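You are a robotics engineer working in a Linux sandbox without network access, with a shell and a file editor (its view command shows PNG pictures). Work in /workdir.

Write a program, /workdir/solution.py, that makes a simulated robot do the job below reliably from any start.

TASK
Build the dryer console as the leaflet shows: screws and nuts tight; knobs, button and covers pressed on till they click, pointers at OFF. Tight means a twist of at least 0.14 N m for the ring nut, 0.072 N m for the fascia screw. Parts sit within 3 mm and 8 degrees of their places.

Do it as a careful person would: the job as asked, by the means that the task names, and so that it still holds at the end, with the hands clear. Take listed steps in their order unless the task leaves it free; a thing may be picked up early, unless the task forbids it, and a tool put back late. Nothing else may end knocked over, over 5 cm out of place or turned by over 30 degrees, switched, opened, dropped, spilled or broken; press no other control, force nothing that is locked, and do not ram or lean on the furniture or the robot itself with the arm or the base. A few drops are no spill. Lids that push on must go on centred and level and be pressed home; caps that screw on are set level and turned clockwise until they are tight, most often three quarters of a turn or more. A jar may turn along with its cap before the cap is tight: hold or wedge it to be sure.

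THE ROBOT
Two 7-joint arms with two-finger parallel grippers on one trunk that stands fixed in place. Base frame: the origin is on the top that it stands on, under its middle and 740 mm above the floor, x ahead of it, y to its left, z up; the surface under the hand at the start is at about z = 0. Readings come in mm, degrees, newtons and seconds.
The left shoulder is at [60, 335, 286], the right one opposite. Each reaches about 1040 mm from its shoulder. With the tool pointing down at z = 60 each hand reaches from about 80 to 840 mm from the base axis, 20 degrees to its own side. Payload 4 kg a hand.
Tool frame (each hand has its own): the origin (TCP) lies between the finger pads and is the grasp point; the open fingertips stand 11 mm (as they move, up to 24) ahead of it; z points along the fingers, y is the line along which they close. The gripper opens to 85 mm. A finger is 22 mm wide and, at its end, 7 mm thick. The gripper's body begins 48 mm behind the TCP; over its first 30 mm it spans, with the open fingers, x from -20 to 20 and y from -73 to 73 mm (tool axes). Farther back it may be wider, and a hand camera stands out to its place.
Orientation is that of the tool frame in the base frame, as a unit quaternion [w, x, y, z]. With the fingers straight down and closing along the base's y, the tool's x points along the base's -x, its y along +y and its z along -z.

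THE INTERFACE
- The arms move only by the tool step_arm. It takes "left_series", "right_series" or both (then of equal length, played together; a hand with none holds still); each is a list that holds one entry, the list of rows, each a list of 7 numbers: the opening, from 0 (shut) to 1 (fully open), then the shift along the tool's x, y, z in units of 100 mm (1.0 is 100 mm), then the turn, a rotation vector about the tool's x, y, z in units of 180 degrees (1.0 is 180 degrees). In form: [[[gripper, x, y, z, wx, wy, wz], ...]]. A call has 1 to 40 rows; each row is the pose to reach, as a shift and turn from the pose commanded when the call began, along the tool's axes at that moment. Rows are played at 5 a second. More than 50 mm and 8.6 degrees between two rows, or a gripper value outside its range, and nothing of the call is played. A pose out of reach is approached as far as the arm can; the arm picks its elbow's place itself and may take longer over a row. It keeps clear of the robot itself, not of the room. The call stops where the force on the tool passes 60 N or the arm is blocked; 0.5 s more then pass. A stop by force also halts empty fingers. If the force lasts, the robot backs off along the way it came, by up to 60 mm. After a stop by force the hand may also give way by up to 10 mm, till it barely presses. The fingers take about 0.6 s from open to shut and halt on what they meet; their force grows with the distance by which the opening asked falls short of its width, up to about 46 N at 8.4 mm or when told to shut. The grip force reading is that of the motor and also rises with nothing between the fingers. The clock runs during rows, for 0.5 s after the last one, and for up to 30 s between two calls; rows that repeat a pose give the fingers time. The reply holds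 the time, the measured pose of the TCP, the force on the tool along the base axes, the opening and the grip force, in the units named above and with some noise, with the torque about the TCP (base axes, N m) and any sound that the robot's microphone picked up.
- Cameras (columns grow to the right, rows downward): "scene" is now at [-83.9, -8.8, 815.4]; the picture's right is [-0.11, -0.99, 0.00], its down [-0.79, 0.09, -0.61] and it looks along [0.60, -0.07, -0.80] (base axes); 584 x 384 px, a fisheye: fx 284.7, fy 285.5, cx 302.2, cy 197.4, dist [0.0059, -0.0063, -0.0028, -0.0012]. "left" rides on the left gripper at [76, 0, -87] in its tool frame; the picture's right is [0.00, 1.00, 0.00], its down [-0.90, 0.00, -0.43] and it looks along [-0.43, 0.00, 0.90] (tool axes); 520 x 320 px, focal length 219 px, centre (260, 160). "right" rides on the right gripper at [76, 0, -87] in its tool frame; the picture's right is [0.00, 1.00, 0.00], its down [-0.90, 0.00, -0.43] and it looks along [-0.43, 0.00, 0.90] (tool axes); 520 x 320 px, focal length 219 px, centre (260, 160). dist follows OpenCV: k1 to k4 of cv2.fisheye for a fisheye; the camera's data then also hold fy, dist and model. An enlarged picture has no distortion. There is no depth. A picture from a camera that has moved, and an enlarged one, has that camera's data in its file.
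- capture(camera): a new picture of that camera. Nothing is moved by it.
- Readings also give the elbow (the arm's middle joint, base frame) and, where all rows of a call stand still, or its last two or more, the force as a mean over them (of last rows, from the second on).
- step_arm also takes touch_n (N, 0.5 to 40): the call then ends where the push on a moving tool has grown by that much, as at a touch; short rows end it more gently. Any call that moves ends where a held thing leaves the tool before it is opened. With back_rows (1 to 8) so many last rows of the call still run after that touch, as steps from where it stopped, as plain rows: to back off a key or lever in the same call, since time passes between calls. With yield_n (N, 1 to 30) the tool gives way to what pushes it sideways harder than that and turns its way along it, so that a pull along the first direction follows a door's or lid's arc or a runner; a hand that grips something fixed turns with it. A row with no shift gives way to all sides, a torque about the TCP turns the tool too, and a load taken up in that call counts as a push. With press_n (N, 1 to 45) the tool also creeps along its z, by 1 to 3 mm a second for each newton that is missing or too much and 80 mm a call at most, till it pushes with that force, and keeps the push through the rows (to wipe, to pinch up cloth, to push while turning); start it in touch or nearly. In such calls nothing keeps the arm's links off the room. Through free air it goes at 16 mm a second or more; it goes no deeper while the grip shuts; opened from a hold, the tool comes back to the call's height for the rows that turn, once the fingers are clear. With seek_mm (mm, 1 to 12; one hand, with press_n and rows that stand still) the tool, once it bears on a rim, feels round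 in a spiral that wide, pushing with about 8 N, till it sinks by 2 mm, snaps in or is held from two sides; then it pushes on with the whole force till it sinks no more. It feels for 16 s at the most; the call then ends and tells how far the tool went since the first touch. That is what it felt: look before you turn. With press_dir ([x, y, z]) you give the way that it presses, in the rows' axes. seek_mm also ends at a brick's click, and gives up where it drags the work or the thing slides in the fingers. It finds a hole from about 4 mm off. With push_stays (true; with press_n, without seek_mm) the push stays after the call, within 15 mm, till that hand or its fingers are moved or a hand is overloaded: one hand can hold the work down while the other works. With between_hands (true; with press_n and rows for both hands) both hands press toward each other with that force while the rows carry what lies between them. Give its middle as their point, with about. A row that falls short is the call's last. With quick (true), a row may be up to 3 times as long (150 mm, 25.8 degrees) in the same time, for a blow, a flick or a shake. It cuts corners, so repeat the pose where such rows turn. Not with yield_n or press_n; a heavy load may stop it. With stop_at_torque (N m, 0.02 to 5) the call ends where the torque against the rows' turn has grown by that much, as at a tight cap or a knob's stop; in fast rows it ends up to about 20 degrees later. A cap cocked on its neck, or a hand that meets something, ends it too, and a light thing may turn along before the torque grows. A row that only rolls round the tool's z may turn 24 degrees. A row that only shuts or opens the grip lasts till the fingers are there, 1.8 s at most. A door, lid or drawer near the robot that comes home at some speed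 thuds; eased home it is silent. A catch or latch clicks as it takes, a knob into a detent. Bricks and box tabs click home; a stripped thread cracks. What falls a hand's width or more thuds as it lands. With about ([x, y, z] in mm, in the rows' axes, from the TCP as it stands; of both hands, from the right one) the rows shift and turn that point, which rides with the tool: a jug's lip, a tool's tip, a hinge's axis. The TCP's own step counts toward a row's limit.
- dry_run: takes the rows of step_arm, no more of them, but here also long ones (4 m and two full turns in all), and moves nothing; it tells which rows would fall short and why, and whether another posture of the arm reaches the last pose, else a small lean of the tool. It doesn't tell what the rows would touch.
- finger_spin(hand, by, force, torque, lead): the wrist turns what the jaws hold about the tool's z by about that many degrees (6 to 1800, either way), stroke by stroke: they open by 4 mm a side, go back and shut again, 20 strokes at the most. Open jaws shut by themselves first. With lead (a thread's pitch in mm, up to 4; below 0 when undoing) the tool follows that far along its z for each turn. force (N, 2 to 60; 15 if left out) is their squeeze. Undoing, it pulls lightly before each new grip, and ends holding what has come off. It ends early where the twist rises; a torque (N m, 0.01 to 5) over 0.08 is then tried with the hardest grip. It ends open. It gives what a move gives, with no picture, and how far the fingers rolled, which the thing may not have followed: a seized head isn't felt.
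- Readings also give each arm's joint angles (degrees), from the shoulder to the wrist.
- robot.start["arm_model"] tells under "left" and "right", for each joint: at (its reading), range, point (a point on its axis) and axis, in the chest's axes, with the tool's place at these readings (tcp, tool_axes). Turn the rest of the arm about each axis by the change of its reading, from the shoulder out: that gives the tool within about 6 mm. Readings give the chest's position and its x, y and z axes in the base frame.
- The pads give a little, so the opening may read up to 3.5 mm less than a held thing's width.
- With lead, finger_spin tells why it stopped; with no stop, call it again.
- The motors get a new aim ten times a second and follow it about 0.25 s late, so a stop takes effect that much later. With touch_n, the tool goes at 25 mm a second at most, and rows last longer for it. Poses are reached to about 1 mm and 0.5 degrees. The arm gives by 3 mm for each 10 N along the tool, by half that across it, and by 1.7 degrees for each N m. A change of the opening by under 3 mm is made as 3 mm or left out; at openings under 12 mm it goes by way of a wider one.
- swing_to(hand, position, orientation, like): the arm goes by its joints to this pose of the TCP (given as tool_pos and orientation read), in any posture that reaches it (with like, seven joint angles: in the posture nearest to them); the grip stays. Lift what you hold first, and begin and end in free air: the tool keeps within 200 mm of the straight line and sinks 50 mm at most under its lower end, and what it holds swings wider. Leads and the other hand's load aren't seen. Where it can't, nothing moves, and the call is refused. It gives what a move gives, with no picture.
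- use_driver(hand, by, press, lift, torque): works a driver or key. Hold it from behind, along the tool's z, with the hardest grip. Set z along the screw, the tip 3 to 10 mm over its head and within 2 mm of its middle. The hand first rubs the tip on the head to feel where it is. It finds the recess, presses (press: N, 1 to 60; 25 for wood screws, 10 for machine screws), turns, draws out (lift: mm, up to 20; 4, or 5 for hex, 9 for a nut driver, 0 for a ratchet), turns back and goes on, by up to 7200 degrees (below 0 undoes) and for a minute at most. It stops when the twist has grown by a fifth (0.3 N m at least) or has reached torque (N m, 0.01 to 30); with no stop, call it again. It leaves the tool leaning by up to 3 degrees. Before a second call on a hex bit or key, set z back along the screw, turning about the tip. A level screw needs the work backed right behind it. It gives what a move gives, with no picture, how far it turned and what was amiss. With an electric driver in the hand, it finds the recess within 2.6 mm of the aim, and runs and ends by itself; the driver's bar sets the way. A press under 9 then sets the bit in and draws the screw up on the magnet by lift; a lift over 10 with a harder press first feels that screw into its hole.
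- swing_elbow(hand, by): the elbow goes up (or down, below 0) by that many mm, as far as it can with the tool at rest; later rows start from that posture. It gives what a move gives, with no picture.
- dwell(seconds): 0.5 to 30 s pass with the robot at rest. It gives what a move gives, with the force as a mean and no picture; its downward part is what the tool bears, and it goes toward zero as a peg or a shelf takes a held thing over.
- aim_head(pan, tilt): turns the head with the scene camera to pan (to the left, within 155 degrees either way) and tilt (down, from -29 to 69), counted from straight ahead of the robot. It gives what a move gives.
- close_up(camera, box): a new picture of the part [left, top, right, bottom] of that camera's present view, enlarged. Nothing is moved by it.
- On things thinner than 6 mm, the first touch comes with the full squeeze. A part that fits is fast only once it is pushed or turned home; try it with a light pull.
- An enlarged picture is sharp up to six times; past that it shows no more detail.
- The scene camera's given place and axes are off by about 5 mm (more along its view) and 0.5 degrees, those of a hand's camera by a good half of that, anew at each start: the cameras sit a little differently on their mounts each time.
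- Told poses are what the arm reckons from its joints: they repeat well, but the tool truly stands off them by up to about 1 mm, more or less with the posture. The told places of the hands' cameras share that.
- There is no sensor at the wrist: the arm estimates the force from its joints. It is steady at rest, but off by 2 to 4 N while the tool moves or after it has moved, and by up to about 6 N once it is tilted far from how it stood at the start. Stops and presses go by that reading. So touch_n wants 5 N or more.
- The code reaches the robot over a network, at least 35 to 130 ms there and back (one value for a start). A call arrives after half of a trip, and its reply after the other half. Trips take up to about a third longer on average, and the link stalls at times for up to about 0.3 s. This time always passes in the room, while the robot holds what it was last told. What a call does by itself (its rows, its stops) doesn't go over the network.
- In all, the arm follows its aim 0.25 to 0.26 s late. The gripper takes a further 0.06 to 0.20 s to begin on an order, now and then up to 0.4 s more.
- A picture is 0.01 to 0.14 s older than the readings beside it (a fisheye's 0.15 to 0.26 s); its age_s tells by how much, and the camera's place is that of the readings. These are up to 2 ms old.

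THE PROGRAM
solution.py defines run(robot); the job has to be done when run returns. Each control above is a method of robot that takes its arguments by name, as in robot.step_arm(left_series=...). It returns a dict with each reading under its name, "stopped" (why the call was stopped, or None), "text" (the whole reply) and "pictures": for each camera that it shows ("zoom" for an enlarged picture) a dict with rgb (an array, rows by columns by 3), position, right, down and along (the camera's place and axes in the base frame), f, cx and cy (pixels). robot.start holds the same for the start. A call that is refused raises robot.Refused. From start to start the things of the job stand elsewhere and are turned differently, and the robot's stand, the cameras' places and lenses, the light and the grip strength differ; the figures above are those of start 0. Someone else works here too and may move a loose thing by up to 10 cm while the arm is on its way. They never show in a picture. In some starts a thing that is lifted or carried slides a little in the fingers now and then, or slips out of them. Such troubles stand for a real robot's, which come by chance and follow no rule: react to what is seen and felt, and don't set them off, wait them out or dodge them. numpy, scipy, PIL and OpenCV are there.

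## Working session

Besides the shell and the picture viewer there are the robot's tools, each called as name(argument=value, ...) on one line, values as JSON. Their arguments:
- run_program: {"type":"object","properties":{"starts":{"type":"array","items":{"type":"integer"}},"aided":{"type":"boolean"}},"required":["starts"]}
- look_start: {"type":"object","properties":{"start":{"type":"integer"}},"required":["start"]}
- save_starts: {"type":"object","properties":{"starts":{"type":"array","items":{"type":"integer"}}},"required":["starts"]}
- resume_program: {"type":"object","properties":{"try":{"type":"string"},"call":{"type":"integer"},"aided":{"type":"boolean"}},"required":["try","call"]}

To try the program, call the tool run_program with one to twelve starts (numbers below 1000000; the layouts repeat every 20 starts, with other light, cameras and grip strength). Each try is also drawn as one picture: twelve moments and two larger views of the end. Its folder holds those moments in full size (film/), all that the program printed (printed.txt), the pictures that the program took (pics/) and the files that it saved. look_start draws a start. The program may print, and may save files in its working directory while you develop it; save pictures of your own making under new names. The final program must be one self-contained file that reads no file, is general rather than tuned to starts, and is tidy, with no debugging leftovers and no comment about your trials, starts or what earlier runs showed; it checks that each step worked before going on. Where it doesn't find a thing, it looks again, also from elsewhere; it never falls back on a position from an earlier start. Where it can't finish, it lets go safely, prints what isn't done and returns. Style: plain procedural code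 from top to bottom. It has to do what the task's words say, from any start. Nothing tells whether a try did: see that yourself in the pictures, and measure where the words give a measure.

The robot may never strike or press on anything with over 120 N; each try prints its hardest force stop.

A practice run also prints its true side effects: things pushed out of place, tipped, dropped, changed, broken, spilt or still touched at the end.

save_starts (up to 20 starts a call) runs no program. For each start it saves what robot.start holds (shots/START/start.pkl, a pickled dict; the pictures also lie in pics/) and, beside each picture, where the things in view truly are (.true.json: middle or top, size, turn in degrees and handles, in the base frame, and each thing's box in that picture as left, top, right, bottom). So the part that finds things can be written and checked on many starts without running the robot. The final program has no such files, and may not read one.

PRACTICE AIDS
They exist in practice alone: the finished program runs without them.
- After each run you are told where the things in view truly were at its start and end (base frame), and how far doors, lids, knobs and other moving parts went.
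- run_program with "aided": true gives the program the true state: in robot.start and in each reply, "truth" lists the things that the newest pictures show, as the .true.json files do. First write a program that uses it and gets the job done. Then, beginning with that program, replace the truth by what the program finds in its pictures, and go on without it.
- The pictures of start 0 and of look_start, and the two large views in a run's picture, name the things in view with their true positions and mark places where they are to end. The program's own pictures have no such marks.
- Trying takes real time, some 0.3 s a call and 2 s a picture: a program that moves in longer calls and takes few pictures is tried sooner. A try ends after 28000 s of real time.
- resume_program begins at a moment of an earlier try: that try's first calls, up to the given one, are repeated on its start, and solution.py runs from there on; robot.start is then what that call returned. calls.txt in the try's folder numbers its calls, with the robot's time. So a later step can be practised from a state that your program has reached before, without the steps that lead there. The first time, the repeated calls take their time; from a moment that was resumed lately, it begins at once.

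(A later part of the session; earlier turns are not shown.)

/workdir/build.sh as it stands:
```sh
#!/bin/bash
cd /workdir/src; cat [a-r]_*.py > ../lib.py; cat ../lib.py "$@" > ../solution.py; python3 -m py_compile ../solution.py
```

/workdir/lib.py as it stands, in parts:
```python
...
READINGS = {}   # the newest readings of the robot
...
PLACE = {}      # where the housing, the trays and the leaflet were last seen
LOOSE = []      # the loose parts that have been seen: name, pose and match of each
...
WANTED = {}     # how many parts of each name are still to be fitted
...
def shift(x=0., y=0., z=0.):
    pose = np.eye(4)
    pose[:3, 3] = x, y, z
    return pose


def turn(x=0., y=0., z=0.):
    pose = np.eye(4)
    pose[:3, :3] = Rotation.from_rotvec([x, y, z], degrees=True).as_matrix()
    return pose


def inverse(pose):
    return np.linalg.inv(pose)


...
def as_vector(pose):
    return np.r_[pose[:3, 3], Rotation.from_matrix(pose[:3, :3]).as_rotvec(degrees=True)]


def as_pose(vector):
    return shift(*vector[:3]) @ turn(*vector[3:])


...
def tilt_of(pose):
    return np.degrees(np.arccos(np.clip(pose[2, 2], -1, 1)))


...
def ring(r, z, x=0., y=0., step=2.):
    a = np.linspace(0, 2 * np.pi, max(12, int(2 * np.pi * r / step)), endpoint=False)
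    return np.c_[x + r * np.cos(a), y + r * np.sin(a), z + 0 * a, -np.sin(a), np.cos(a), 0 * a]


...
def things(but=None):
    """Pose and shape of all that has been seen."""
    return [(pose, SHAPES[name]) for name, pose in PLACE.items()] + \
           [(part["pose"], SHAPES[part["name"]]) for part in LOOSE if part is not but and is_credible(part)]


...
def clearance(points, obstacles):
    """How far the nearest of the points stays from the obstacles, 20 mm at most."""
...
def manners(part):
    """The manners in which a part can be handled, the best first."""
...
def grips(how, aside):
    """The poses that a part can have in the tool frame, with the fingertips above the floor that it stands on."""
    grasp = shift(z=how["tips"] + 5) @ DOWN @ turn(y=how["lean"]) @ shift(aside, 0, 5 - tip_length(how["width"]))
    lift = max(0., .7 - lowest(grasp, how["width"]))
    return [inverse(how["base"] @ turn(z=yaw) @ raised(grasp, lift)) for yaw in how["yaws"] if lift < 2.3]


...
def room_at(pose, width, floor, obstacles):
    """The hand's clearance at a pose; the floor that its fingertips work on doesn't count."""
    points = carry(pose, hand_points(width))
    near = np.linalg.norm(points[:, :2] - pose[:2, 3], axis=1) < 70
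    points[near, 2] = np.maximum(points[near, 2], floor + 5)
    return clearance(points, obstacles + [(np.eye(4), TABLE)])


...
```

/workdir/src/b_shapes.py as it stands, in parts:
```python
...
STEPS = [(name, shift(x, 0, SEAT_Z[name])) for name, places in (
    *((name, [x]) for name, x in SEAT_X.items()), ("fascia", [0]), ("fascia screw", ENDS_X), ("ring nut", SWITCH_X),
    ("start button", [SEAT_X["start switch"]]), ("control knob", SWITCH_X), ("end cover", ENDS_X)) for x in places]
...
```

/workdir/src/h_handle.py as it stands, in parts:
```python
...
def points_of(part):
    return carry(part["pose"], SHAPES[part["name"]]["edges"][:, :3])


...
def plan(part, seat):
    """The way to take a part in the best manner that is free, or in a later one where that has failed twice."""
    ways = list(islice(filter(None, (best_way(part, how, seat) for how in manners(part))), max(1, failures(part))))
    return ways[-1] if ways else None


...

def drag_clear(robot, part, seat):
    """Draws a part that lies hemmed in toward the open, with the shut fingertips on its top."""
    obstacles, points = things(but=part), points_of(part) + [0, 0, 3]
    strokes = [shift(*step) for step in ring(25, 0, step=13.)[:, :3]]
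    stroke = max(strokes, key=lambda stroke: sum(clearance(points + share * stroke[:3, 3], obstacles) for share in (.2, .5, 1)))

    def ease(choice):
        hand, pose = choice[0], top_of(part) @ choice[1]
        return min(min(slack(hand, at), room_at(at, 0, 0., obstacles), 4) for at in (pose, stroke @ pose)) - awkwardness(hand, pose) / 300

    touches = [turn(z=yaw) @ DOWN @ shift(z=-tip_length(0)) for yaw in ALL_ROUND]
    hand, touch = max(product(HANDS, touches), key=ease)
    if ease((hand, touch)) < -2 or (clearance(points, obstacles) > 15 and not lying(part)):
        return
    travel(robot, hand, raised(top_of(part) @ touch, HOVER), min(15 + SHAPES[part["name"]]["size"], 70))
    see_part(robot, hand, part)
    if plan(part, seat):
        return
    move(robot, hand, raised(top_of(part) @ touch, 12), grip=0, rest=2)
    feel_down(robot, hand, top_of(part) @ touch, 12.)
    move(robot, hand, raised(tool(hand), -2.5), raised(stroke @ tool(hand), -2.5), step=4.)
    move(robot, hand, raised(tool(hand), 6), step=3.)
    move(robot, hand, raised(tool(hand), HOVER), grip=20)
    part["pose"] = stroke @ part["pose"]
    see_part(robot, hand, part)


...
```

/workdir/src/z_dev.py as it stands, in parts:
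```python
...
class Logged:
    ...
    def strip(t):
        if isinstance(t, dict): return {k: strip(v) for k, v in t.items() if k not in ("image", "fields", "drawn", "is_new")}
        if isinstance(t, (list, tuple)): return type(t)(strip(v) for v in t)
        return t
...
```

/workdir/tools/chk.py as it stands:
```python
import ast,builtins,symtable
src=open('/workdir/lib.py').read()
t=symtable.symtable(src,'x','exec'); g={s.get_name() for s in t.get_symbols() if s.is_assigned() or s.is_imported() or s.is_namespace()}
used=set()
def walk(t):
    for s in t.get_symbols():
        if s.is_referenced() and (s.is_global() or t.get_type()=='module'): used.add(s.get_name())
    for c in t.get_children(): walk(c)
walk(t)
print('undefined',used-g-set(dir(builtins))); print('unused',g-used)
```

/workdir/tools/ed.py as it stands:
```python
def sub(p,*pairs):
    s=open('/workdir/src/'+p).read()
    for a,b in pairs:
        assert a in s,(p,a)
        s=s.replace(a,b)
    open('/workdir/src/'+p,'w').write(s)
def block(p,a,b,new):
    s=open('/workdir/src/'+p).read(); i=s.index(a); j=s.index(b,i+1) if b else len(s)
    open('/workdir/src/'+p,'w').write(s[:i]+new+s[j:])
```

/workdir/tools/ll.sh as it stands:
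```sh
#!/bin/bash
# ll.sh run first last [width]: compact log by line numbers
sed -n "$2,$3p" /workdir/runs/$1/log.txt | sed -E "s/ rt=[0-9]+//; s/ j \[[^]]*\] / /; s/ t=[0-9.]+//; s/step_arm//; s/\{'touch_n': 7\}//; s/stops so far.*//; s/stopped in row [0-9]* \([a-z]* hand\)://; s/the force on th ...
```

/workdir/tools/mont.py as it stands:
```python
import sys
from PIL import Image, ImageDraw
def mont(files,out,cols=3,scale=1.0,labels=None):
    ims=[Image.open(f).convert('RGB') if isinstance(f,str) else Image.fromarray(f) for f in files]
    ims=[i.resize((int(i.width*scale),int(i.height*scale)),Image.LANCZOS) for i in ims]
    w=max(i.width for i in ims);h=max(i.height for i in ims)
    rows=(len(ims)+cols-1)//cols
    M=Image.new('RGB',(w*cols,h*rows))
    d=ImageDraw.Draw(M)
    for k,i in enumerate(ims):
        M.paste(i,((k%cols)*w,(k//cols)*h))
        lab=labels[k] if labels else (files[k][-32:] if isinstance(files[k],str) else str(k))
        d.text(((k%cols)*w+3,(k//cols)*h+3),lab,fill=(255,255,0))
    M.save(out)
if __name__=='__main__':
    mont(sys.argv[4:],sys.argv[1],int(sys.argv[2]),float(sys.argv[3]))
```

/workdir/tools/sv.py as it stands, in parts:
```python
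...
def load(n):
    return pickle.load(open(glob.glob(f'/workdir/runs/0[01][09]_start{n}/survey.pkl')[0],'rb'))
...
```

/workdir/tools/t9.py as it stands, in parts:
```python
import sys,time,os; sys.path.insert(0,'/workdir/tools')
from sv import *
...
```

```bash
cd /workdir; sed -n 108,120p src/e_search.py; sed -n 185,220p src/e_search.py; tools/ll.sh 043_start19 161 200 150 | grep -v "swing_to\|travel<"; tools/ll.sh 043_start0 127 200 150 | grep -v "swing_to\|travel<" | awk '/^ fit/{k=$2 $3; if(k==p){next}; p=k} {print}' | head -60
```

```text
    return np.degrees(np.angle(weights @ np.exp(1j * angles[0])))


def fit_part(view, name, prior, sigma, axes=None, tab_hidden=False):
    """Like fit, with the part's tab or pointer turned to where the picture shows it."""
    pose, quality = fit(view, SHAPES[name], prior, sigma, axes)
    if name in TAB_Y and not tab_hidden:
        turns = np.arange(0, 360, SHAPES[name]["period"])
        pose = max((pose @ turn(z=yaw) for yaw in turns), key=lambda turned: tab_share(view, name, turned))
    if name == "control knob":
        pose = pose @ turn(z=pointer_angle(view, pose))
    return pose, quality



def fit_leaning(view, name, prior):
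    return fit_part(view, name, prior, [2, 2, 3.4, 5, 5, 4], shift(*middle_of(name, prior)))


def fit_tumbled(view, name, point, levels):
    """The pose and match of a part that leans or lies anyhow on one of the levels, about in line with a point."""
    shape, results, period = SHAPES[name], [], int(SHAPES[name]["period"]) or 1
    steps = np.array(list(product(range(-20, 21, 2), range(-20, 21, 2), [0])))
    for level, tilt, spin in product(levels, range(0, 181, 15), range(0, period, 45)):
        rest = raised(resting(name, turn(y=tilt) @ turn(z=spin)), level)
        middle = on_plane(view, project(view, [point]), middle_of(name, rest)[2])[0]
        offsets = project(view, middle + steps) - project(view, middle)
        poses = [upright([*middle[:2], 0], yaw) @ rest for yaw in range(0, 360 if tilt % 180 else min(period, 45), 10)]
        scores = np.array([evidence(view, shape, pose, 1.3, offsets) for pose in poses])
        results.append((shift(*steps[scores.max(0).argmax()]) @ poses[scores.max(1).argmax()], scores.max()))
    results.sort(key=match_of)
    for count in (16, 6, 2):
        results = [fit_leaning(view, name, pose) for pose, _ in results[-count:]]
        results.sort(key=lambda result: evidence(view, shape, result[0], .5, np.zeros((1, 2))))
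    pose, quality = results[-1]
    painted = colour_share(view, shape | dict(dabs=shape["dabs"] * [.8, .8, .7]), pose) > .4
    return pose, float(painted * min(quality, evidence(view, shape, pose, .5, np.zeros((1, 2)))[0] / (shape["size"] + 12)))


def search_fallen_fascia(view):
    """The poses and matches of the fascia, however high and aslant it lies; the best comes first."""
    shape = SHAPES["fascia"]
    results = [(guess @ turn(z=yaw) @ turn(x=roll), 0.) for foot in (5., 50.) for guess in candidates(view, shape, foot, 2, anywhere)
               for yaw, roll in product((0, 180), range(-60, 61, 30))]
    for count, sigma in ((40, [6, 8, 12, 12, 3, 2]), (8, [4, 4, 8, 8, 2, 1]), (4, [2, 2, 3, 4, 1, .5])):
        results = [fit(view, shape, pose, sigma, upright(pose[:3, 3], yaw_of(pose))) for pose, _ in results[:count]]
        results.sort(key=match_of, reverse=True)
    return [result for result in results if result[1] > .48]

== recover fascia
 SURVEY p11 [('signal sw', 731, -498, 0.68), ('buzzer', 727, -412, 0.77), ('ring nut', 659, -498, 0.47), ('fascia sc', 436, 249, 0.76), ('fascia sc', 
 TRUTH []
 plan NONE
!! MISHAP no grip on it is free
 SURVEY p12 [('signal sw', 731, -498, 0.68), ('buzzer', 727, -412, 0.77), ('ring nut', 659, -498, 0.47), ('fascia sc', 436, 249, 0.76), ('fascia sc', 
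 TRUTH []
 plan NONE
 fit v014 fascia q=0.74 [ 550.4 -100.4 2.8 3.4 3.9 96. ] 
 plan NONE
166 drag_clear<approach r 3 [549.8, -90.6, 44.0] F [0.9, -0.5, -0.5] w 0.0 30.1 
167 feel_down<drag_clear r 1 [550.0, -90.3, 32.5] F [0.9, 0.1, 1.9] w 0.0 29.3 STOP touch
168 drag_clear<approach r 8 [538.7, -68.9, 32.2] F [2.5, -2.7, 6.0] w 0.0 30.0 
169 drag_clear<approach r 3 [537.5, -68.0, 36.4] F [0.6, -0.7, 1.3] w 0.0 29.3 
170 drag_clear<approach r 2 [537.0, -68.2, 81.2] F [-0.5, -0.6, -0.4] w 20.0 0.0 
 fit v015 fascia q=0.04 [534.8 -77.7 2.8 3.8 4. 96.2] 
 fit v015 fascia q=0.11 [548.2 -87.3 1.1 5.1 6.1 96.4] W
!! MISHAP it isn't where it was
 SURVEY p13 [('signal sw', 731, -498, 0.68), ('buzzer', 727, -412, 0.77), ('ring nut', 659, -498, 0.47), ('fascia sc', 436, 249, 0.76), ('fascia sc', 
 TRUTH []
 plan NONE
 fit v016 fascia q=0.75 [549.9 -99.2 2.8 3.4 4.1 96.4] 
 plan NONE
182 drag_clear<approach r 3 [548.9, -89.0, 44.1] F [0.5, -0.6, 1.6] w 0.0 31.7 
183 feel_down<drag_clear r 1 [548.2, -89.3, 32.6] F [-0.3, 0.2, 0.7] w 0.0 31.2 STOP touch
184 drag_clear<approach r 8 [537.9, -68.7, 31.9] F [1.4, -1.4, 3.7] w 0.0 31.4 
185 drag_clear<approach r 3 [536.4, -67.3, 35.1] F [-0.1, 0.3, -1.1] w 0.0 32.0 
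186 drag_clear<approach r 1 [535.8, -67.1, 80.8] F [0.7, 0.3, 1.0] w 20.0 0.2 
 fit v017 fascia q=0.07 [534.5 -77.4 3.1 3.5 4. 97. ] 
 fit v017 fascia q=0.04 [548.9 -81.5 4.5 1.8 3.1 96.6] W
!! MISHAP it isn't where it was
 SURVEY p14 [('signal sw', 731, -498, 0.68), ('buzzer', 727, -412, 0.77), ('ring nut', 659, -498, 0.47), ('fascia sc', 436, 249, 0.76), ('fascia sc', 
== recover fascia
 SURVEY p19 [('ring nut', 633, -502, 0.46), ('fascia sc', 398, 140, 0.74), ('fascia sc', 310, 192, 0.76), ('control k', 647, 246, 0.51), ('end cover',
 TRUTH []
 plan NONE
!! MISHAP no grip on it is free
 SURVEY p20 [('ring nut', 633, -502, 0.46), ('fascia sc', 398, 140, 0.74), ('fascia sc', 310, 192, 0.76), ('control k', 647, 246, 0.51), ('end cover',
 TRUTH []
 plan NONE
 fit v020 fascia q=0.70 [ 588.9 -123.8 -0.7 0.5 0.6 99.7] 
 plan NONE
198 drag_clear<approach l 3 [587.3, -113.9, 40.2] F [-0.8, 1.7, 1.3] w 0.0 33.9 
199 feel_down<drag_clear l 1 [587.5, -113.8, 29.1] F [-1.2, 1.8, 1.0] w 0.0 34.3 STOP touch
200 drag_clear<approach l 8 [575.5, -93.5, 29.3] F [0.1, -2.2, 4.7] w 0.0 36.2 
201 drag_clear<approach l 2 [575.0, -91.7, 32.2] F [-1.2, 0.7, 0.6] w 0.0 34.0 
202 drag_clear<approach l 2 [574.8, -91.5, 78.5] F [0.4, 1.6, 0.0] w 19.9 0.1 
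 fit v021 fascia q=0.93 [ 579.1 -106. -0.3 0.8 0.9 99.1] 
 plan NONE
 fit v022 fascia q=0.73 [ 579.3 -104.7 -0.2 0.7 0.8 99.1] 
 plan NONE
207 drag_clear<approach r 3 [577.2, -94.0, 39.8] F [0.2, -2.1, -1.4] w 0.0 37.1 
208 feel_down<drag_clear r 1 [577.6, -94.4, 29.2] F [0.1, -1.7, -0.5] w 0.0 36.2 STOP touch
209 drag_clear<approach r 8 [579.5, -118.8, 29.2] F [3.9, -1.2, 5.2] w 0.0 35.7 
210 drag_clear<approach r 3 [577.7, -119.9, 32.3] F [1.1, -1.9, -1.1] w 0.0 37.4 
211 drag_clear<approach r 2 [577.0, -119.6, 77.6] F [0.8, -1.0, -1.5] w 19.9 0.0 
 fit v023 fascia q=0.65 [ 582.7 -126.7 -0.9 1.5 1.9 99.1] 
 plan NONE
 fit v024 fascia q=0.69 [ 581.5 -126.4 -1.1 1.3 1.3 99.1] 
 plan NONE
216 drag_clear<approach l 3 [578.7, -114.8, 37.4] F [-0.3, 1.1, 0.6] w 0.0 34.3 
217 feel_down<drag_clear l 1 [579.8, -115.7, 29.2] F [-1.1, 1.9, 0.6] w 0.0 33.7 STOP touch
218 drag_clear<approach l 8 [579.6, -92.5, 29.3] F [-0.9, -0.9, 3.5] w 0.0 36.0 
219 drag_clear<approach l 2 [579.2, -90.8, 32.2] F [-0.9, 0.8, -0.6] w 0.0 34.4 
220 drag_clear<approach l 2 [578.8, -90.9, 77.7] F [-0.6, 0.8, 0.1] w 19.9 0.1 
 fit v025 fascia q=0.89 [ 583.3 -103.4 -0.6 1.3 1.5 99.1] 
 plan NONE
 fit v026 fascia q=0.73 [ 583.4 -102.2 -0.3 0.8 1.1 99. ] 
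 plan NONE
225 drag_clear<approach r 3 [581.6, -92.3, 41.2] F [0.3, -1.6, 1.8] w 0.0 34.5 
226 feel_down<drag_clear r 1 [582.6, -92.0, 29.3] F [0.4, -3.1, 0.7] w 0.0 35.0 STOP touch
227 drag_clear<approach r 8 [583.6, -116.0, 29.4] F [1.8, 1.3, 3.8] w 0.0 36.2 
228 drag_clear<approach r 3 [582.2, -117.7, 32.7] F [0.4, 1.4, -0.3] w 0.0 34.9 
229 drag_clear<approach r 2 [581.6, -117.7, 77.1] F [2.0, -2.4, -2.1] w 19.9 0.1 
 fit v027 fascia q=0.75 [ 585. -126.2 -0.2 0.7 0.9 98.9] 
 plan NONE
!! MISHAP no grip on it is free
 SURVEY p21 [('ring nut', 633, -502, 0.46), ('fascia sc', 398, 140, 0.74), ('fascia sc', 310, 192, 0.76), ('control k', 647, 246, 0.51), ('end cover',
 TRUTH []
 plan NONE
 fit v028 fascia q=0.71 [ 584.7 -127.2 0.1 1.1 1.1 98.9] 
 plan NONE
242 drag_clear<approach l 3 [582.9, -116.6, 39.3] F [-0.8, 2.5, 0.3] w 0.0 35.7 
243 feel_down<drag_clear l 1 [582.8, -116.8, 29.2] F [1.0, 0.2, 1.8] w 0.0 34.9 STOP touch
244 drag_clear<approach l 8 [571.4, -96.3, 29.3] F [2.9, -2.3, 4.8] w 0.0 35.7 
245 drag_clear<approach l 2 [570.5, -94.4, 33.1] F [-0.3, 1.0, 1.1] w 0.0 35.1 
246 drag_clear<approach l 1 [570.4, -94.6, 78.1] F [-0.9, 1.7, -0.1] w 19.9 0.0 
 fit v029 fascia q=0.21 [ 578.8 -105.6 0. 1.2 1.1 99.1] 
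!! MISHAP it isn't where it was
```

```bash
cd /workdir; cat > /tmp/e.py <<'E'
import sys; sys.path.insert(0,'/workdir/tools')
from ed import *
sub('e_search.py',('''    if name == "control knob":
        pose = pose @ turn(z=pointer_angle''','''    if name == "control knob" and tilt_of(pose) < 45:
        pose = pose @ turn(z=pointer_angle'''))
sub('h_handle.py',('''def drag_clear(robot, part, seat):
    """Draws a part that lies hemmed in toward the open, with the shut fingertips on its top."""
    obstacles, points = things(but=part), points_of(part) + [0, 0, 3]
    strokes = [shift(*step) for step in ring(25, 0, step=13.)[:, :3]]
    stroke = max(strokes, key=lambda stroke: sum(clearance(points + share * stroke[:3, 3], obstacles) for share in (.2, .5, 1)))
''','''def way_out(part, seat):
    """A shift that takes a hemmed-in part toward the open, if possible to where a grip on it is free."""
    pose, obstacles, points = part["pose"], things(but=part), points_of(part) + [0, 0, 3]
    steps = np.vstack([ring(length, 0, step=length / 2)[:, :3] for length in (25, 12)])
    rooms = np.array([[clearance(points + share * step, obstacles) for share in (0, .2, .5, 1)] for step in steps])
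    for index in np.argsort(-rooms.sum(1), kind="stable"):
        part["pose"] = shift(*steps[index]) @ pose
        free = rooms[index].min() > min(rooms[index, 0], 0) - 1 and plan(part, seat)
        part["pose"] = pose
        if free:
            return shift(*steps[index])
    return shift(*steps[rooms.sum(1).argmax()])


def drag_clear(robot, part, seat):
    """Draws a part that lies hemmed in toward the open, with the shut fingertips on its top."""
    obstacles, points, stroke = things(but=part), points_of(part) + [0, 0, 3], way_out(part, seat)
'''))
E
python3 /tmp/e.py; ./build.sh; cat tools/t9.py | head -20; ls runs/043_start0/*.pkl | grep -v "/v[0-9]" | tr '\n' ' '; sed -n 70,124p src/z_dev.py
```

```text
import sys,time,os; sys.path.insert(0,'/workdir/tools')
from sv import *
np.set_printoptions(precision=1,suppress=True,linewidth=170)
d=glob.glob(f'/workdir/runs/{sys.argv[1]}')[0]
s=pickle.load(open(d+'/s00.pkl','rb'))
PLACE.update(s['PLACE']); LOOSE[:]=s['LOOSE']; WANTED.update(s['WANTED']); READINGS.update(s['READINGS'])
only=sys.argv[2:] 
I=lambda a:' '.join(str(int(round(x))) for x in a)
for name,seat in STEPS:
    parts=[p for p in LOOSE if p['name']==name and p['match']>.55]
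    if not parts: print(sys.argv[1],name,'MISSING'); FITTED.append((name,seat)); update_console(); continue
    part=max(parts,key=promise)
    for i in range(4):
        t=time.time()
        w=plan(part,seat)
        if w is None: print(sys.argv[1],name,"NO GRIP",round(time.time()-t,1)); break
        pl=PLACE['housing']@w['target']@inverse(w['held'])
        if not only or any(o in name for o in only) or w['lean'] or i: print(sys.argv[1],name[-6:],w['hand'][0],round(w['span']),w['lean'],'|',I(hand_terms(w['hand'],part['pose']@inverse(w['held']))[:4]),'->',I(w['target'][[0,2],3]),'| tilt',I([tilt_of(pl@DOWN)]),f'slack {slack(w["hand"],pl):.0f} room {w["room"]:.0f} {time.time()-t:.1f}s')
        part['pose']=raised(PLACE['housing']@w['target'],w['stop'])
        if is_on(part,seat): break
runs/043_start0/moves.pkl runs/043_start0/p01.pkl runs/043_start0/p02.pkl runs/043_start0/p03.pkl runs/043_start0/p04.pkl runs/043_start0/p05.pkl runs/043_start0/p06.pkl runs/043_start0/p07.pkl runs/043_start0/p08.pkl runs/043_start0/p09.pkl runs/043_start0/p10.pkl runs/043_start0/p11.pkl runs/043_start0/p12.pkl runs/043_start0/p13.pkl runs/043_start0/p14.pkl runs/043_start0/p15.pkl runs/043_start0/p16.pkl runs/043_start0/p17.pkl runs/043_start0/p18.pkl runs/043_start0/p19.pkl runs/043_start0/p20.pkl runs/043_start0/p21.pkl runs/043_start0/p22.pkl runs/043_start0/s00.pkl def panorama(robot, hand):
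    v = _pan0(robot, hand); _pans[0] += 1
    keep(f"p{_pans[0]:02d}", v); cv2.imwrite(f"p{_pans[0]:02d}.jpg", v["rgb"][..., ::-1]); return v
_survey0 = survey
def survey(robot, hand, x, y, **k):
    _survey0(robot, hand, x, y, **k)
    say(f"   SURVEY p{_pans[0]:02d}", {k[:7]: as_vector(p)[[0, 1, 5]].round(0).tolist() for k, p in PLACE.items()}, [(p["name"][:9], *p["pose"][:2, 3].round().astype(int).tolist(), round(p["match"], 2)) for p in LOOSE])
_plan0 = plan
def plan(part, seat):
    t = _time.process_time(); w = _plan0(part, seat)
    if w is None: return say("   plan NONE")
    say("   plan", w["hand"], "w", w["span"], "lean", w["lean"], "hand", hand_terms(w["hand"], part["pose"] @ inverse(w["held"])).round(0), "target", as_vector(w["target"]).round(0), f"{_time.process_time() - t:.1f}s"); return w
_back0 = back_off
def back_off(robot):
    e = _sys.exc_info()[1]
    if e: say("!! MISHAP", e)
    _back0(robot)
_install0 = install
def _state():
    return dict(MOUNT=MOUNT, PLACE=PLACE, LOOSE=LOOSE, WANTED=WANTED, GRIP=GRIP, LOST=LOST, READINGS=READINGS, call=_R[0].n)
def install(robot, name, seat):
    k = [i for i, s in enumerate(STEPS) if s[1] is seat][0]
    if not __import__("os").path.exists(f"s{k:02d}.pkl"): keep(f"s{k:02d}", _state())
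    say(f"== step {k} {name} call {_R[0].n} t={_R[0].t}")
    return _install0(robot, name, seat)
def resume(robot, path, k, last=99, before=None, check=False):
    import glob
    robot = Logged(robot)
    s = _pickle.load(open(glob.glob(f"/workdir/runs/{path}*/s{k:02d}.pkl")[0], "rb"))
    MOUNT.update(s["MOUNT"]); PLACE.update(s["PLACE"]); LOOSE[:] = s["LOOSE"]; GRIP.update(s["GRIP"]); READINGS.update(s["READINGS"]); robot.n = s["call"]
    FITTED[:] = STEPS[:k]; update_console()
    if "left_tool_pos" in robot.start: READINGS.update({a: b for a, b in robot.start.items() if a.startswith(HANDS)})
    try:
        if before: before(robot)
        for name, seat in STEPS[k:last]:
            if (install(robot, name, seat) or check) and WANTED["fascia"]: check_seats(robot); check = False
    except Exception: say(_tb.format_exc()); print(_tb.format_exc()[-300:])
    back_off(robot)
_run0 = run
def run(robot):
    try: _run0(Logged(robot))
    except Exception: say(_tb.format_exc()); raise
_ft0 = fit_tumbled
def fit_tumbled(view, name, point, levels):
    global fit
    f, fit = fit, _fit0
    try: pose, q = _ft0(view, name, point, levels)
    finally: fit = f
    _tag(view); sh = SHAPES[name]
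    say("   tumbled", view["tag"], name, point.round(0), f"q={q:.2f}", middle_of(name, pose).round(0), f"tilt {tilt_of(pose):.0f} col {colour_share(view, sh | dict(dabs=sh['dabs'] * [.8, .8, .7]), pose):.2f}")
    for p in visible_edges(view, sh, pose)[1]:
        cv2.circle(view["drawn"], tuple(int(x) for x in ((p - .5) * 16).round()), 12, (255, 0, 0), -1, cv2.LINE_AA, 4)
    cv2.putText(view["drawn"], f"{name} {q:.2f}", (70, 22), 0, .7, (255, 255, 0), 2)
    cv2.imwrite(view["tag"] + ".jpg", view["drawn"][..., ::-1]); view.update(point=point, levels=levels, name=name, result=(pose, q)); keep(view["tag"], view)
    return pose, q
```

```bash
cd /workdir; cat > tools/t11.py <<'E'
import sys,time,os; sys.path.insert(0,'/workdir/tools')
from sv import *
np.set_printoptions(precision=1,suppress=True,linewidth=170)
for run,vs in (('043_start0',[[588.9,-123.8,-0.7,0.5,0.6,99.7],[579.1,-106.,-0.3,0.8,0.9,99.1]]),('043_start19',[[550.4,-100.4,2.8,3.4,3.9,96.]])):
    s=pickle.load(open(f'/workdir/runs/{run}/s00.pkl','rb'))
    PLACE.clear(); PLACE.update(s['PLACE']); LOOSE[:]=s['LOOSE']; WANTED.update(s['WANTED']); READINGS.update(s['READINGS'])
    part=[p for p in LOOSE if p['name']=='fascia'][0]
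    print(as_vector(PLACE['housing']), as_vector(inverse(PLACE['housing'])@PLACE['fascia rest']))
    for v in vs:
        part['pose']=as_pose(np.array(v)); t=time.time()
        print('rel',as_vector(inverse(PLACE['housing'])@part['pose']))
        st=way_out(part,STEPS[6][1]); part['pose']=st@part['pose']; print(st[:3,3], plan(part,STEPS[6][1]) is not None, time.time()-t)
        for dy in range(-24,25,6):
            part['pose']=as_pose(np.array(v))@shift(y=dy); how=manners(part)[0]
            print(dy,[round(max(room_at(part['pose']@inverse(h),span,0.,things(but=part)) for h in grips(how,0)),1) for span in (70,64)],end='; ')
        print()
E
python3 tools/t11.py; grep -n "def fascia_shape" -A16 src/b_shapes.py; grep -n "def gripper_blocks" -A28 src/b_shapes.py
```

```text
[ 507.  -132.3    0.     0.     0.    99.1] [ -18.6 -164.4    0.     0.     0.    -6.4]
rel [ -4.6 -82.2  -0.7   0.7   0.    0.6]
[-10.4  -6.    0. ] False 1.3834214210510254
-24 [np.float64(3.2), np.float64(3.2)]; -18 [np.float64(5.7), np.float64(8.7)]; -12 [np.float64(4.2), np.float64(4.0)]; -6 [np.float64(1.2), np.float64(1.2)]; 0 [np.float64(-2.5), np.float64(0.5)]; 6 [np.float64(-4.8), np.float64(-4.4)]; 12 [np.float64(-4.1), np.float64(-4.7)]; 18 [np.float64(-3.3), np.float64(-3.7)]; 24 [np.float64(1.2), np.float64(-0.5)]; 
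rel [ 14.5 -75.3  -0.3   1.1  -0.    0. ]
[ 6.  10.4  0. ] True 1.212958574295044
-24 [np.float64(6.1), np.float64(8.0)]; -18 [np.float64(3.4), np.float64(4.5)]; -12 [np.float64(1.2), np.float64(1.2)]; -6 [np.float64(-3.2), np.float64(-0.2)]; 0 [np.float64(-3.9), np.float64(-3.8)]; 6 [np.float64(-4.8), np.float64(-4.4)]; 12 [np.float64(-2.7), np.float64(-4.4)]; 18 [np.float64(1.2), np.float64(0.3)]; 24 [np.float64(1.2), np.float64(1.2)]; 
[ 472.2 -118.7    0.     0.     0.    97.7] [  23.4 -149.7    0.     0.     0.    -1.5]
rel [  7.7 -79.9   2.8   4.6   0.   -1.6]
[-6.  10.4  0. ] False 1.0021522045135498
-24 [np.float64(0.0), np.float64(0.0)]; -18 [np.float64(0.0), np.float64(0.2)]; -12 [np.float64(2.8), np.float64(1.5)]; -6 [np.float64(2.4), np.float64(3.5)]; 0 [np.float64(-3.6), np.float64(-0.7)]; 6 [np.float64(-4.0), np.float64(-4.8)]; 12 [np.float64(-4.5), np.float64(-4.5)]; 18 [np.float64(-2.6), np.float64(-4.8)]; 24 [np.float64(3.3), np.float64(0.5)]; 
124:def fascia_shape():
125-    edges = [frame(222, 29, 5, step=4.), frame(18, 10, 5, SEAT_X["time display"]), ring(5, 5, SEAT_X["start switch"], step=1.5)]
126-    edges += [ring(6.7, 5, SEAT_X[name], step=1.5) for name in ROTARY] + [ring(3, 5, x, step=1.) for x in (-SCREW_X, SCREW_X)]
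127-    edges += [ring(1.15, 5, SEAT_X["buzzer"] + x, y) for x, y in [(0, 0), *ring(6, 0, step=4.)[::2, :2]]]
128-    return make_shape(edges, [(-222, 222, -29, 29, 0, 5)], face=5., period=180., size=225., colour="cream",
129-                      dabs=[(x, y, 5) for x in range(-210, 211, 20) for y in (-15, 15)])
130-
131-
132-def switch_shape(colour):
133-    edges = [cage(16.7, 16.7, .25, 27.9), ring(5.9, 42), ring(2.2, 56), frame(6.2, 3, 16.2, y=19.8)]
134-    return make_shape(edges, [(-16.9, 16.9, -16.9, 16.9, 0, 28), (-6.3, 6.3, 16, 23, 4, 16.3)],
135-                      [(0, 0, 6, 28, 42), (0, 0, 3, 43, 55.3)], 27.9, 90., 26., colour, dabs_round(13, 28))
136-
137-
138-def cover_shape():
139-    edges = [frame(17.65, 39.65, 22), ring(10.3, 11.7), ring(6.7, 11.7)]
140-    edges += [line((x, -36, 12), (x, 36, 12), 5.) for x in (-17.65, -14.8, 14.8, 17.65)]
48:def gripper_blocks(width):
49-    half, tip = width / 2, tip_length(width)
50-    blocks = [(-38, 38, -42, 42, -160, -62), (-20, 20, -74, 74, -80, -46)]
51-    for x, inner, outer, back, front in ((11.8, half - .3, half + 7.3, tip - 40, tip),
52-                                         (11.8, half + 5, half + 17, tip - 45, tip - 8),
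53-                                         (16, half, half + 28, tip - 70, tip - 35),
54-                                         (20.5, min(half, 6 + half / 2), half + 24, -62, tip - 48)):
55-        blocks += [(-x, x, inner, outer, back, front), (-x, x, -outer, -inner, back, front)]
56-    return blocks
57-
58-
59-@cache
60-def hand_points(width):
61-    """Points on the outside of the fingers, the gripper, its camera and the wrist, in the tool frame."""
62-    half, tip = width / 2, tip_length(width)
63-    cuts = [(6.5, 0, 7, 0), (9.6, 0, 7, 1.5), (11, 0, 7, 5), (11, 0, 7, 14), (11, 0, 7, 26), (7.5, 7, 11.5, 6),
64-            (7.5, 7, 14, 13), (7.5, 7, 14, 26), (14, 0, 32, 43)]
65-    points = [frame(hx, (outer - inner) / 2, tip - back, 0, side * (half + (inner + outer) / 2), 2.3, 0.)
66-              for hx, inner, outer, back in cuts for side in (-1, 1)]
67-    boxes = [(18, 64 + half / 4, -65, 0), (17, 20, -85, 85), (27, 45, -140, 65)] + [(12, 22, z, -40) for z in (-85, -100, -122)]
68-    points += [frame(*box, step=10., margin=0.) for box in boxes] + [ring(44, z, step=20.) for z in range(-100, -350, -60)]
69-    return np.vstack(points)[:, :3]
70-
71-
72-def finger_shape(width):
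73-    """The outline that the two fingertips show to the hand's camera, in the tool frame."""
74-    tip, edges = tip_length(width), []
75-    for side in (-1, 1):
76-        inner, outer = side * width / 2, side * (width / 2 + 6.5)
```

```bash
cd /workdir; sed -i 's/for length in (25, 12)\])/for length in (25, 13, 8)])/; s/rooms\[index\].min() > min(rooms\[index, 0\], 0) - 1 and/rooms[index].min() > min(rooms[index, 0], 0) - 2.5 and/' src/h_handle.py; ./build.sh; python3 tools/t11.py | grep -v float64; for s in 0:35:96 7:54:135 10:66:151; do IFS=: read a b c <<< "$s"; echo "### $a"; tools/ll.sh 043_start$a $b $c 125 | grep -v "swing_to\|travel<\|SURVEY\|tumbled.*q=-\?0.[0-3]\|stand_up" | awk '/^ fit/{k=$2 $3; if(k==p){next}; p=k} {print}' | head -42; done
```

```text
[ 507.  -132.3    0.     0.     0.    99.1] [ -18.6 -164.4    0.     0.     0.    -6.4]
rel [ -4.6 -82.2  -0.7   0.7   0.    0.6]
[0. 8. 0.] True 2.1058528423309326
rel [ 14.5 -75.3  -0.3   1.1  -0.    0. ]
[6.9 4.  0. ] True 2.767904758453369
[ 472.2 -118.7    0.     0.     0.    97.7] [  23.4 -149.7    0.     0.     0.    -1.5]
rel [  7.7 -79.9   2.8   4.6   0.   -1.6]
[0. 8. 0.] True 1.8550024032592773
### 0
== recover control knob
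 tumbled v007 control knob [655. 214. 0.] q=0.51 [649. 232. 26.] tilt 100 col 1.00
 TRUTH [([650.0, 236.0, 21.0], -170.0, 98), ([566.0, 171.0, 17.0], 95.0, 0), ([501.0, 166.0, 17.0], 95.0, 0)]
 TRUTH [([650.0, 236.0, 21.0], -170.0, 98), ([566.0, 171.0, 17.0], 95.0, 0), ([501.0, 166.0, 17.0], 95.0, 0)]
 TRUTH [([650.0, 236.0, 21.0], -170.0, 98), ([566.0, 171.0, 17.0], 95.0, 0), ([501.0, 166.0, 17.0], 95.0, 0)]
 TRUTH [([650.0, 236.0, 21.0], -170.0, 98), ([566.0, 171.0, 17.0], 95.0, 0), ([501.0, 166.0, 17.0], 95.0, 0)]
 TRUTH [([650.0, 236.0, 21.0], -170.0, 98), ([566.0, 171.0, 17.0], 95.0, 0), ([501.0, 166.0, 17.0], 95.0, 0)]
 TRUTH [([650.0, 236.0, 21.0], -170.0, 98), ([566.0, 171.0, 17.0], 95.0, 0), ([501.0, 166.0, 17.0], 95.0, 0)]
 TRUTH [([650.0, 236.0, 21.0], -170.0, 98), ([566.0, 171.0, 17.0], 95.0, 0), ([501.0, 166.0, 17.0], 95.0, 0)]
 TRUTH [([650.0, 236.0, 21.0], -170.0, 98), ([566.0, 171.0, 17.0], 95.0, 0), ([501.0, 166.0, 17.0], 95.0, 0)]
 TRUTH [([650.0, 236.0, 21.0], -170.0, 98), ([566.0, 171.0, 17.0], 95.0, 0), ([501.0, 166.0, 17.0], 95.0, 0)]
 TRUTH [([650.0, 236.0, 21.0], -170.0, 98), ([566.0, 171.0, 17.0], 95.0, 0), ([501.0, 166.0, 17.0], 95.0, 0)]
 TRUTH [([650.0, 236.0, 21.0], -170.0, 98), ([566.0, 171.0, 17.0], 95.0, 0), ([501.0, 166.0, 17.0], 95.0, 0)]
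== FAILED
 plan right w 48.0 lean 24 hand [ 480. -435. 48. 186. 3. -24.] target [-212. 0. 26. 0. 0. 0.] 0.1s
 fit v017 end cover q=0.76 [ 466. -437.4 3.7 -0.1 -0.1 96.2] 
 plan right w 48.0 lean 24 hand [ 481. -436. 48. 186. 3. -24.] target [-212. 0. 26. 0. 0. 0.] 0.1s
149 take<toss r 1 [474.2, -436.6, 61.9] F [0.8, -1.4, -1.3] w 48.4 0.0 
150 feel_down<take r 1 [480.9, -435.8, 48.6] F [0.0, 0.0, -0.2] w 48.4 0.1 
151 take<toss r 1 [481.2, -436.2, 48.6] F [1.5, -0.1, -1.1] w 36.1 44.9 
152 take<toss r 1 [481.2, -436.1, 48.6] F [1.5, 0.0, -1.0] w 36.1 45.0 
154 toss<run r 3 [491.5, -431.3, 123.7] F [-1.0, -3.2, 0.2] w 50.7 0.1 
DROPPED at [ 492. -431. 124.]
== recover end cover
### 7
== recover control knob
 TRUTH [([1069.0, -53.0, -727.0], 130.0, 0), ([573.0, 194.0, 17.0], 89.0, 0), ([507.0, 195.0, 17.0], 89.0, 0)]
 TRUTH [([1069.0, -53.0, -727.0], 130.0, 0), ([573.0, 194.0, 17.0], 89.0, 0), ([507.0, 195.0, 17.0], 89.0, 0)]
 TRUTH [([1069.0, -53.0, -727.0], 130.0, 0), ([573.0, 194.0, 17.0], 89.0, 0), ([507.0, 195.0, 17.0], 89.0, 0)]
 TRUTH [([1069.0, -53.0, -727.0], 130.0, 0), ([573.0, 194.0, 17.0], 89.0, 0), ([507.0, 195.0, 17.0], 89.0, 0)]
 TRUTH [([1069.0, -53.0, -727.0], 130.0, 0), ([573.0, 194.0, 17.0], 89.0, 0), ([507.0, 195.0, 17.0], 89.0, 0)]
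 TRUTH [([1069.0, -53.0, -727.0], 130.0, 0), ([573.0, 194.0, 17.0], 89.0, 0), ([507.0, 195.0, 17.0], 89.0, 0)]
 TRUTH [([1069.0, -53.0, -727.0], 130.0, 0), ([573.0, 194.0, 17.0], 89.0, 0), ([507.0, 195.0, 17.0], 89.0, 0)]
 TRUTH [([1069.0, -53.0, -727.0], 130.0, 0), ([573.0, 194.0, 17.0], 89.0, 0), ([507.0, 195.0, 17.0], 89.0, 0)]
 TRUTH [([1069.0, -53.0, -727.0], 130.0, 0), ([573.0, 194.0, 17.0], 89.0, 0), ([507.0, 195.0, 17.0], 89.0, 0)]
 TRUTH [([1069.0, -53.0, -727.0], 130.0, 0), ([573.0, 194.0, 17.0], 89.0, 0), ([507.0, 195.0, 17.0], 89.0, 0)]
== FAILED
 plan NONE
!! MISHAP no grip on it is free
 plan right w 43.9 lean 12 hand [569. 191. 39. 237. 10. -6.] target [-155. 0. 40. 0. 0. 0.] 1.3s
 fit v022 control knob q=0.76 [572.9 193.3 3.7 -0. -0.1 87.4] 
 plan right w 43.9 lean 12 hand [571. 190. 39. 239. 10. -6.] target [-155. 0. 40. 0. 0. 0.] 1.1s
160 take<toss r 1 [568.5, 185.3, 54.8] F [0.3, -0.5, 0.7] w 43.5 0.0 
161 feel_down<take r 1 [570.9, 190.2, 39.6] F [0.1, -0.5, 2.2] w 43.5 0.1 
162 take<toss r 1 [570.5, 189.8, 39.6] F [0.5, 0.8, 1.7] w 31.2 31.4 
163 take<toss r 1 [570.5, 189.8, 39.6] F [0.5, 0.8, 1.7] w 31.2 39.5 
165 toss<run r 3 [548.9, 108.8, 123.1] F [0.0, -0.9, 2.2] w 45.2 0.1 heard:thud
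DROPPED at [549. 109. 123.]
== recover control knob
 tumbled v023 control knob [469. 122. 0.] q=0.55 [476. 130. 14.] tilt 96 col 1.00
 TRUTH [([1069.0, -53.0, -727.0], 130.0, 0), ([476.0, 130.0, 17.0], 77.0, 96), ([507.0, 195.0, 17.0], 89.0, 0)]
 plan NONE
!! MISHAP no grip on it is free
 tumbled v036 control knob [472. 124. 0.] q=0.64 [477. 130. 22.] tilt 94 col 1.00
### 10
== recover control knob
 tumbled v023 control knob [ 536. -104. 0.] q=0.60 [529. -88. 15.] tilt 96 col 0.67
 TRUTH [([641.0, 202.0, 17.0], 95.0, 0), ([530.0, -91.0, 17.0], -8.0, 96), ([510.0, 191.0, 17.0], 95.0, 0)]
 plan NONE
!! MISHAP no grip on it is free
 tumbled v032 control knob [536. -91. 0.] q=0.58 [531. -90. 18.] tilt 96 col 1.00
 TRUTH [([641.0, 202.0, 17.0], 95.0, 0), ([530.0, -91.0, 17.0], -8.0, 96), ([510.0, 191.0, 17.0], 95.0, 0)]
 plan NONE
 fit v045 control knob q=0.65 [ 529.4 -102.6 17.4 -96.3 3.5 -2.3] W
 plan NONE
130 drag_clear<approach l 3 [529.2, -97.1, 70.0] F [-1.0, -0.5, 0.3] w 0.0 40.7 
131 feel_down<drag_clear l 1 [529.8, -97.9, 58.0] F [-0.6, -1.0, 0.8] w 0.0 41.5 STOP touch
132 drag_clear<approach l 8 [555.3, -96.8, 57.2] F [-1.4, -1.3, 3.0] w 0.0 40.9 
133 drag_clear<approach l 3 [554.1, -96.4, 61.3] F [-0.1, 0.0, -0.2] w 0.0 41.2 
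134 drag_clear<approach l 2 [554.6, -96.9, 106.8] F [0.3, -1.1, 1.4] w 20.0 0.1 
 fit v046 control knob q=0.40 [ 545.6 -105.7 23.5 -94.4 22.3 6.9] W
 plan right w 47.6 lean -35 hand [542. -79. 32. 267. -35. 2.] target [-350. 30. 6. -6. -1. 95.] 0.2s
 fit v047 control knob q=0.84 [ 540.9 -104.4 17.6 -89.8 36.8 29.3] W
 plan right w 47.6 lean -35 hand [542. -80. 31. 267. -35. 2.] target [-350. 30. 6. -7. 1. 124.] 0.2s
142 take r 1 [542.5, -60.7, 57.8] F [-0.3, -1.2, 2.7] w 48.1 0.1 
143 feel_down<take r 1 [542.3, -79.9, 30.8] F [0.5, 1.7, 3.2] w 48.1 0.1 
144 take r 1 [543.4, -77.0, 35.3] F [0.9, 3.3, 9.3] w 31.9 50.6 
152 travel r 3 [486.7, -447.7, 58.1] F [-0.4, -1.5, -1.0] w 31.9 51.3 
153 feel_down r 1 [487.0, -448.7, 48.1] F [-1.7, -0.5, 0.1] w 31.9 51.0 STOP touch
154 release r 3 [486.8, -447.6, 47.9] F [-1.7, -1.3, -1.1] w 40.0 0.1 
155 release r 2 [486.3, -447.8, 93.0] F [0.1, 1.7, 0.5] w 39.7 0.0 
== FAILED
```

look_start(start=16)

```text
time: 0.0
left_tool_pos: [375.6, 22.8, 352.8]
left_orientation: [0.0, 0.0, 1.0, 0.001]
left_force: [0.0, 0.0, 0.0]
left_wrist_torque: [0.0, 0.0, 0.0]
left_grip_width: 85.2
left_finger_force: 0.1
left_joint angles: [36.9, 18.2, -10.4, 76.5, 3.2, 85.7, 132.9]
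left_elbow: [167.0, 256.0, 685.9]
right_tool_pos: [381.3, -256.1, 341.8]
right_orientation: [0.0, -0.001, 1.0, 0.0]
right_force: [0.0, 0.0, 0.0]
right_wrist_torque: [0.0, 0.0, 0.0]
right_grip_width: 85.2
right_finger_force: 0.0
right_joint angles: [122.8, -30.4, 75.9, 98.9, 29.4, 89.3, 130.7]
right_elbow: [180.9, -499.0, 652.1]
chest position: [0.0, 0.1, 285.7]
chest axes: [[1.0, 0.0004, 0.0], [-0.0004, 1.0, 0.0], [0.0, 0.0, 1.0]]
head pan, tilt: [-31.8, 65.4]
pictures: runs/046_start16/pics/000_scene.png, runs/046_start16/pics/000_right.png, runs/046_start16/pics/000_left.png
```

```bash
cd /workdir; ls shots/16/pics shots/36/pics shots/56/pics | head -20
```

```text
shots/16/pics:
000_left.json
000_left.png
000_left.true.json
000_right.json
000_right.png
000_right.true.json
000_scene.json
000_scene.png
000_scene.true.json

shots/36/pics:
000_left.json
000_left.png
000_left.true.json
000_right.json
000_right.png
000_right.true.json
000_scene.json
000_scene.png
```

```bash
cd /workdir; python3 tools/mont.py view/a.png 2 1.15 shots/16/pics/000_scene.png shots/16/pics/000_left.png shots/36/pics/000_scene.png shots/56/pics/000_left.png; ls runs/010_start16 | head -20
```

```text
printed.txt
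```

View /workdir/view/a.png

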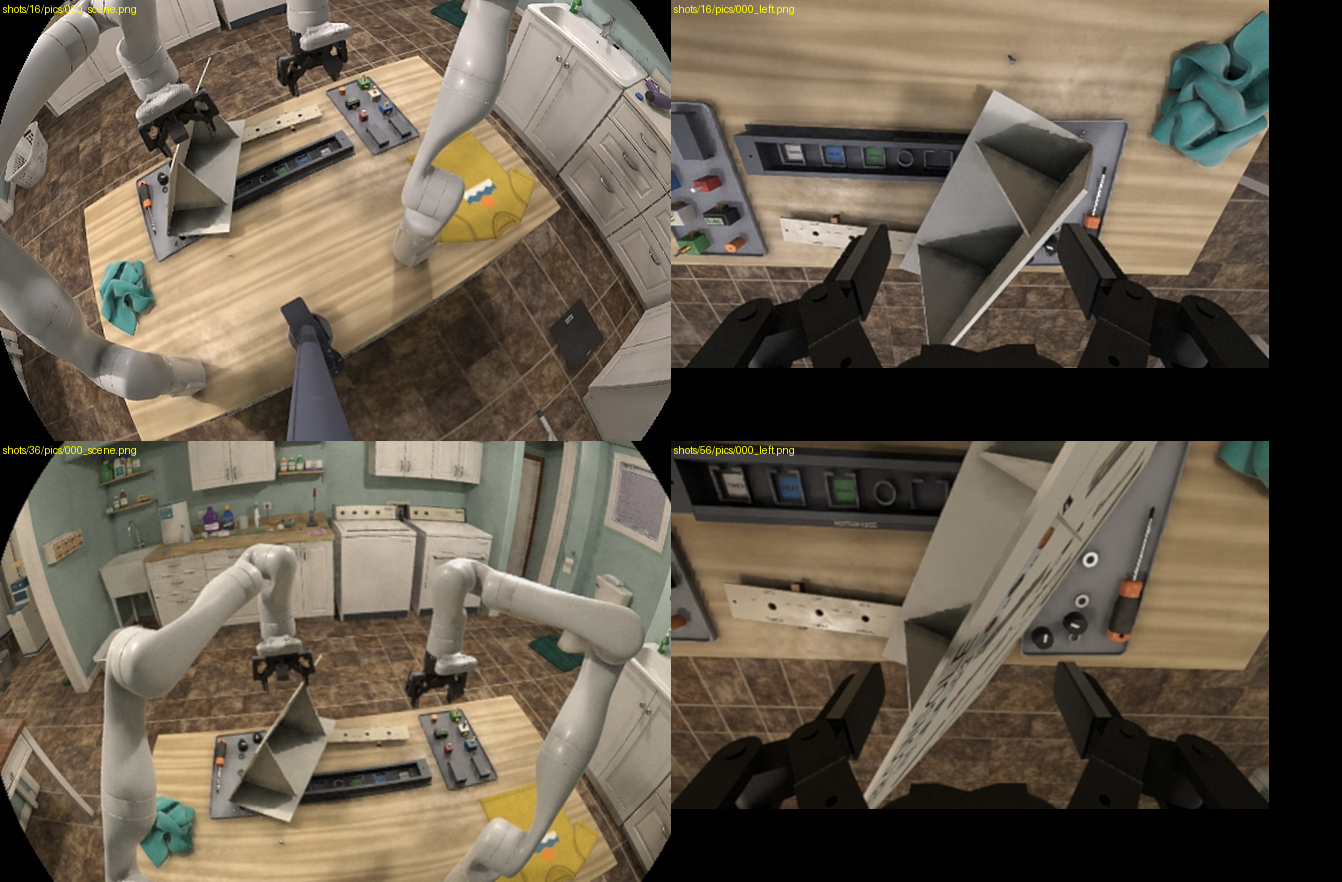

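```bash
cd /workdir; python3 - <<'E'
import glob
fs=sorted(glob.glob('src/[a-r]_*.py'))
for f in fs:
    s=open(f).read().strip('\n')+'\n'
    open(f,'w').write(s+('\n\n' if f!=fs[-1] else ''))
E
rm -f runs/043_*/v*.{pkl,jpg} runs/043_*/p[0-9]*.{pkl,jpg}; ./build.sh z_dev.py; python3 tools/chk.py; python3 -m pyflakes lib.py 2>&1 | head -5; python3 - <<'E'
import re
s=open('/workdir/lib.py').read()
print(len(s.splitlines()), max(map(len,s.splitlines())), len(re.findall(r'\n{4,}',s)), [m for m in re.findall(r'[^\n]\n\n?(def \w+|# -----.*)',s)])
E
du -sh runs; find /workdir -type f | wc -l
```

```text
undefined set()
unused {'run', 'BY_ITS_SHANK', 'ANYHOW'}
python3.13: No module named pyflakes
1968 147 0 ['def shift', 'def line', 'def hand_points', 'def note', 'def camera_pose', 'def match', 'def is_credible', 'def hover_for', 'def hand_over']
1.2G	runs
7005
```

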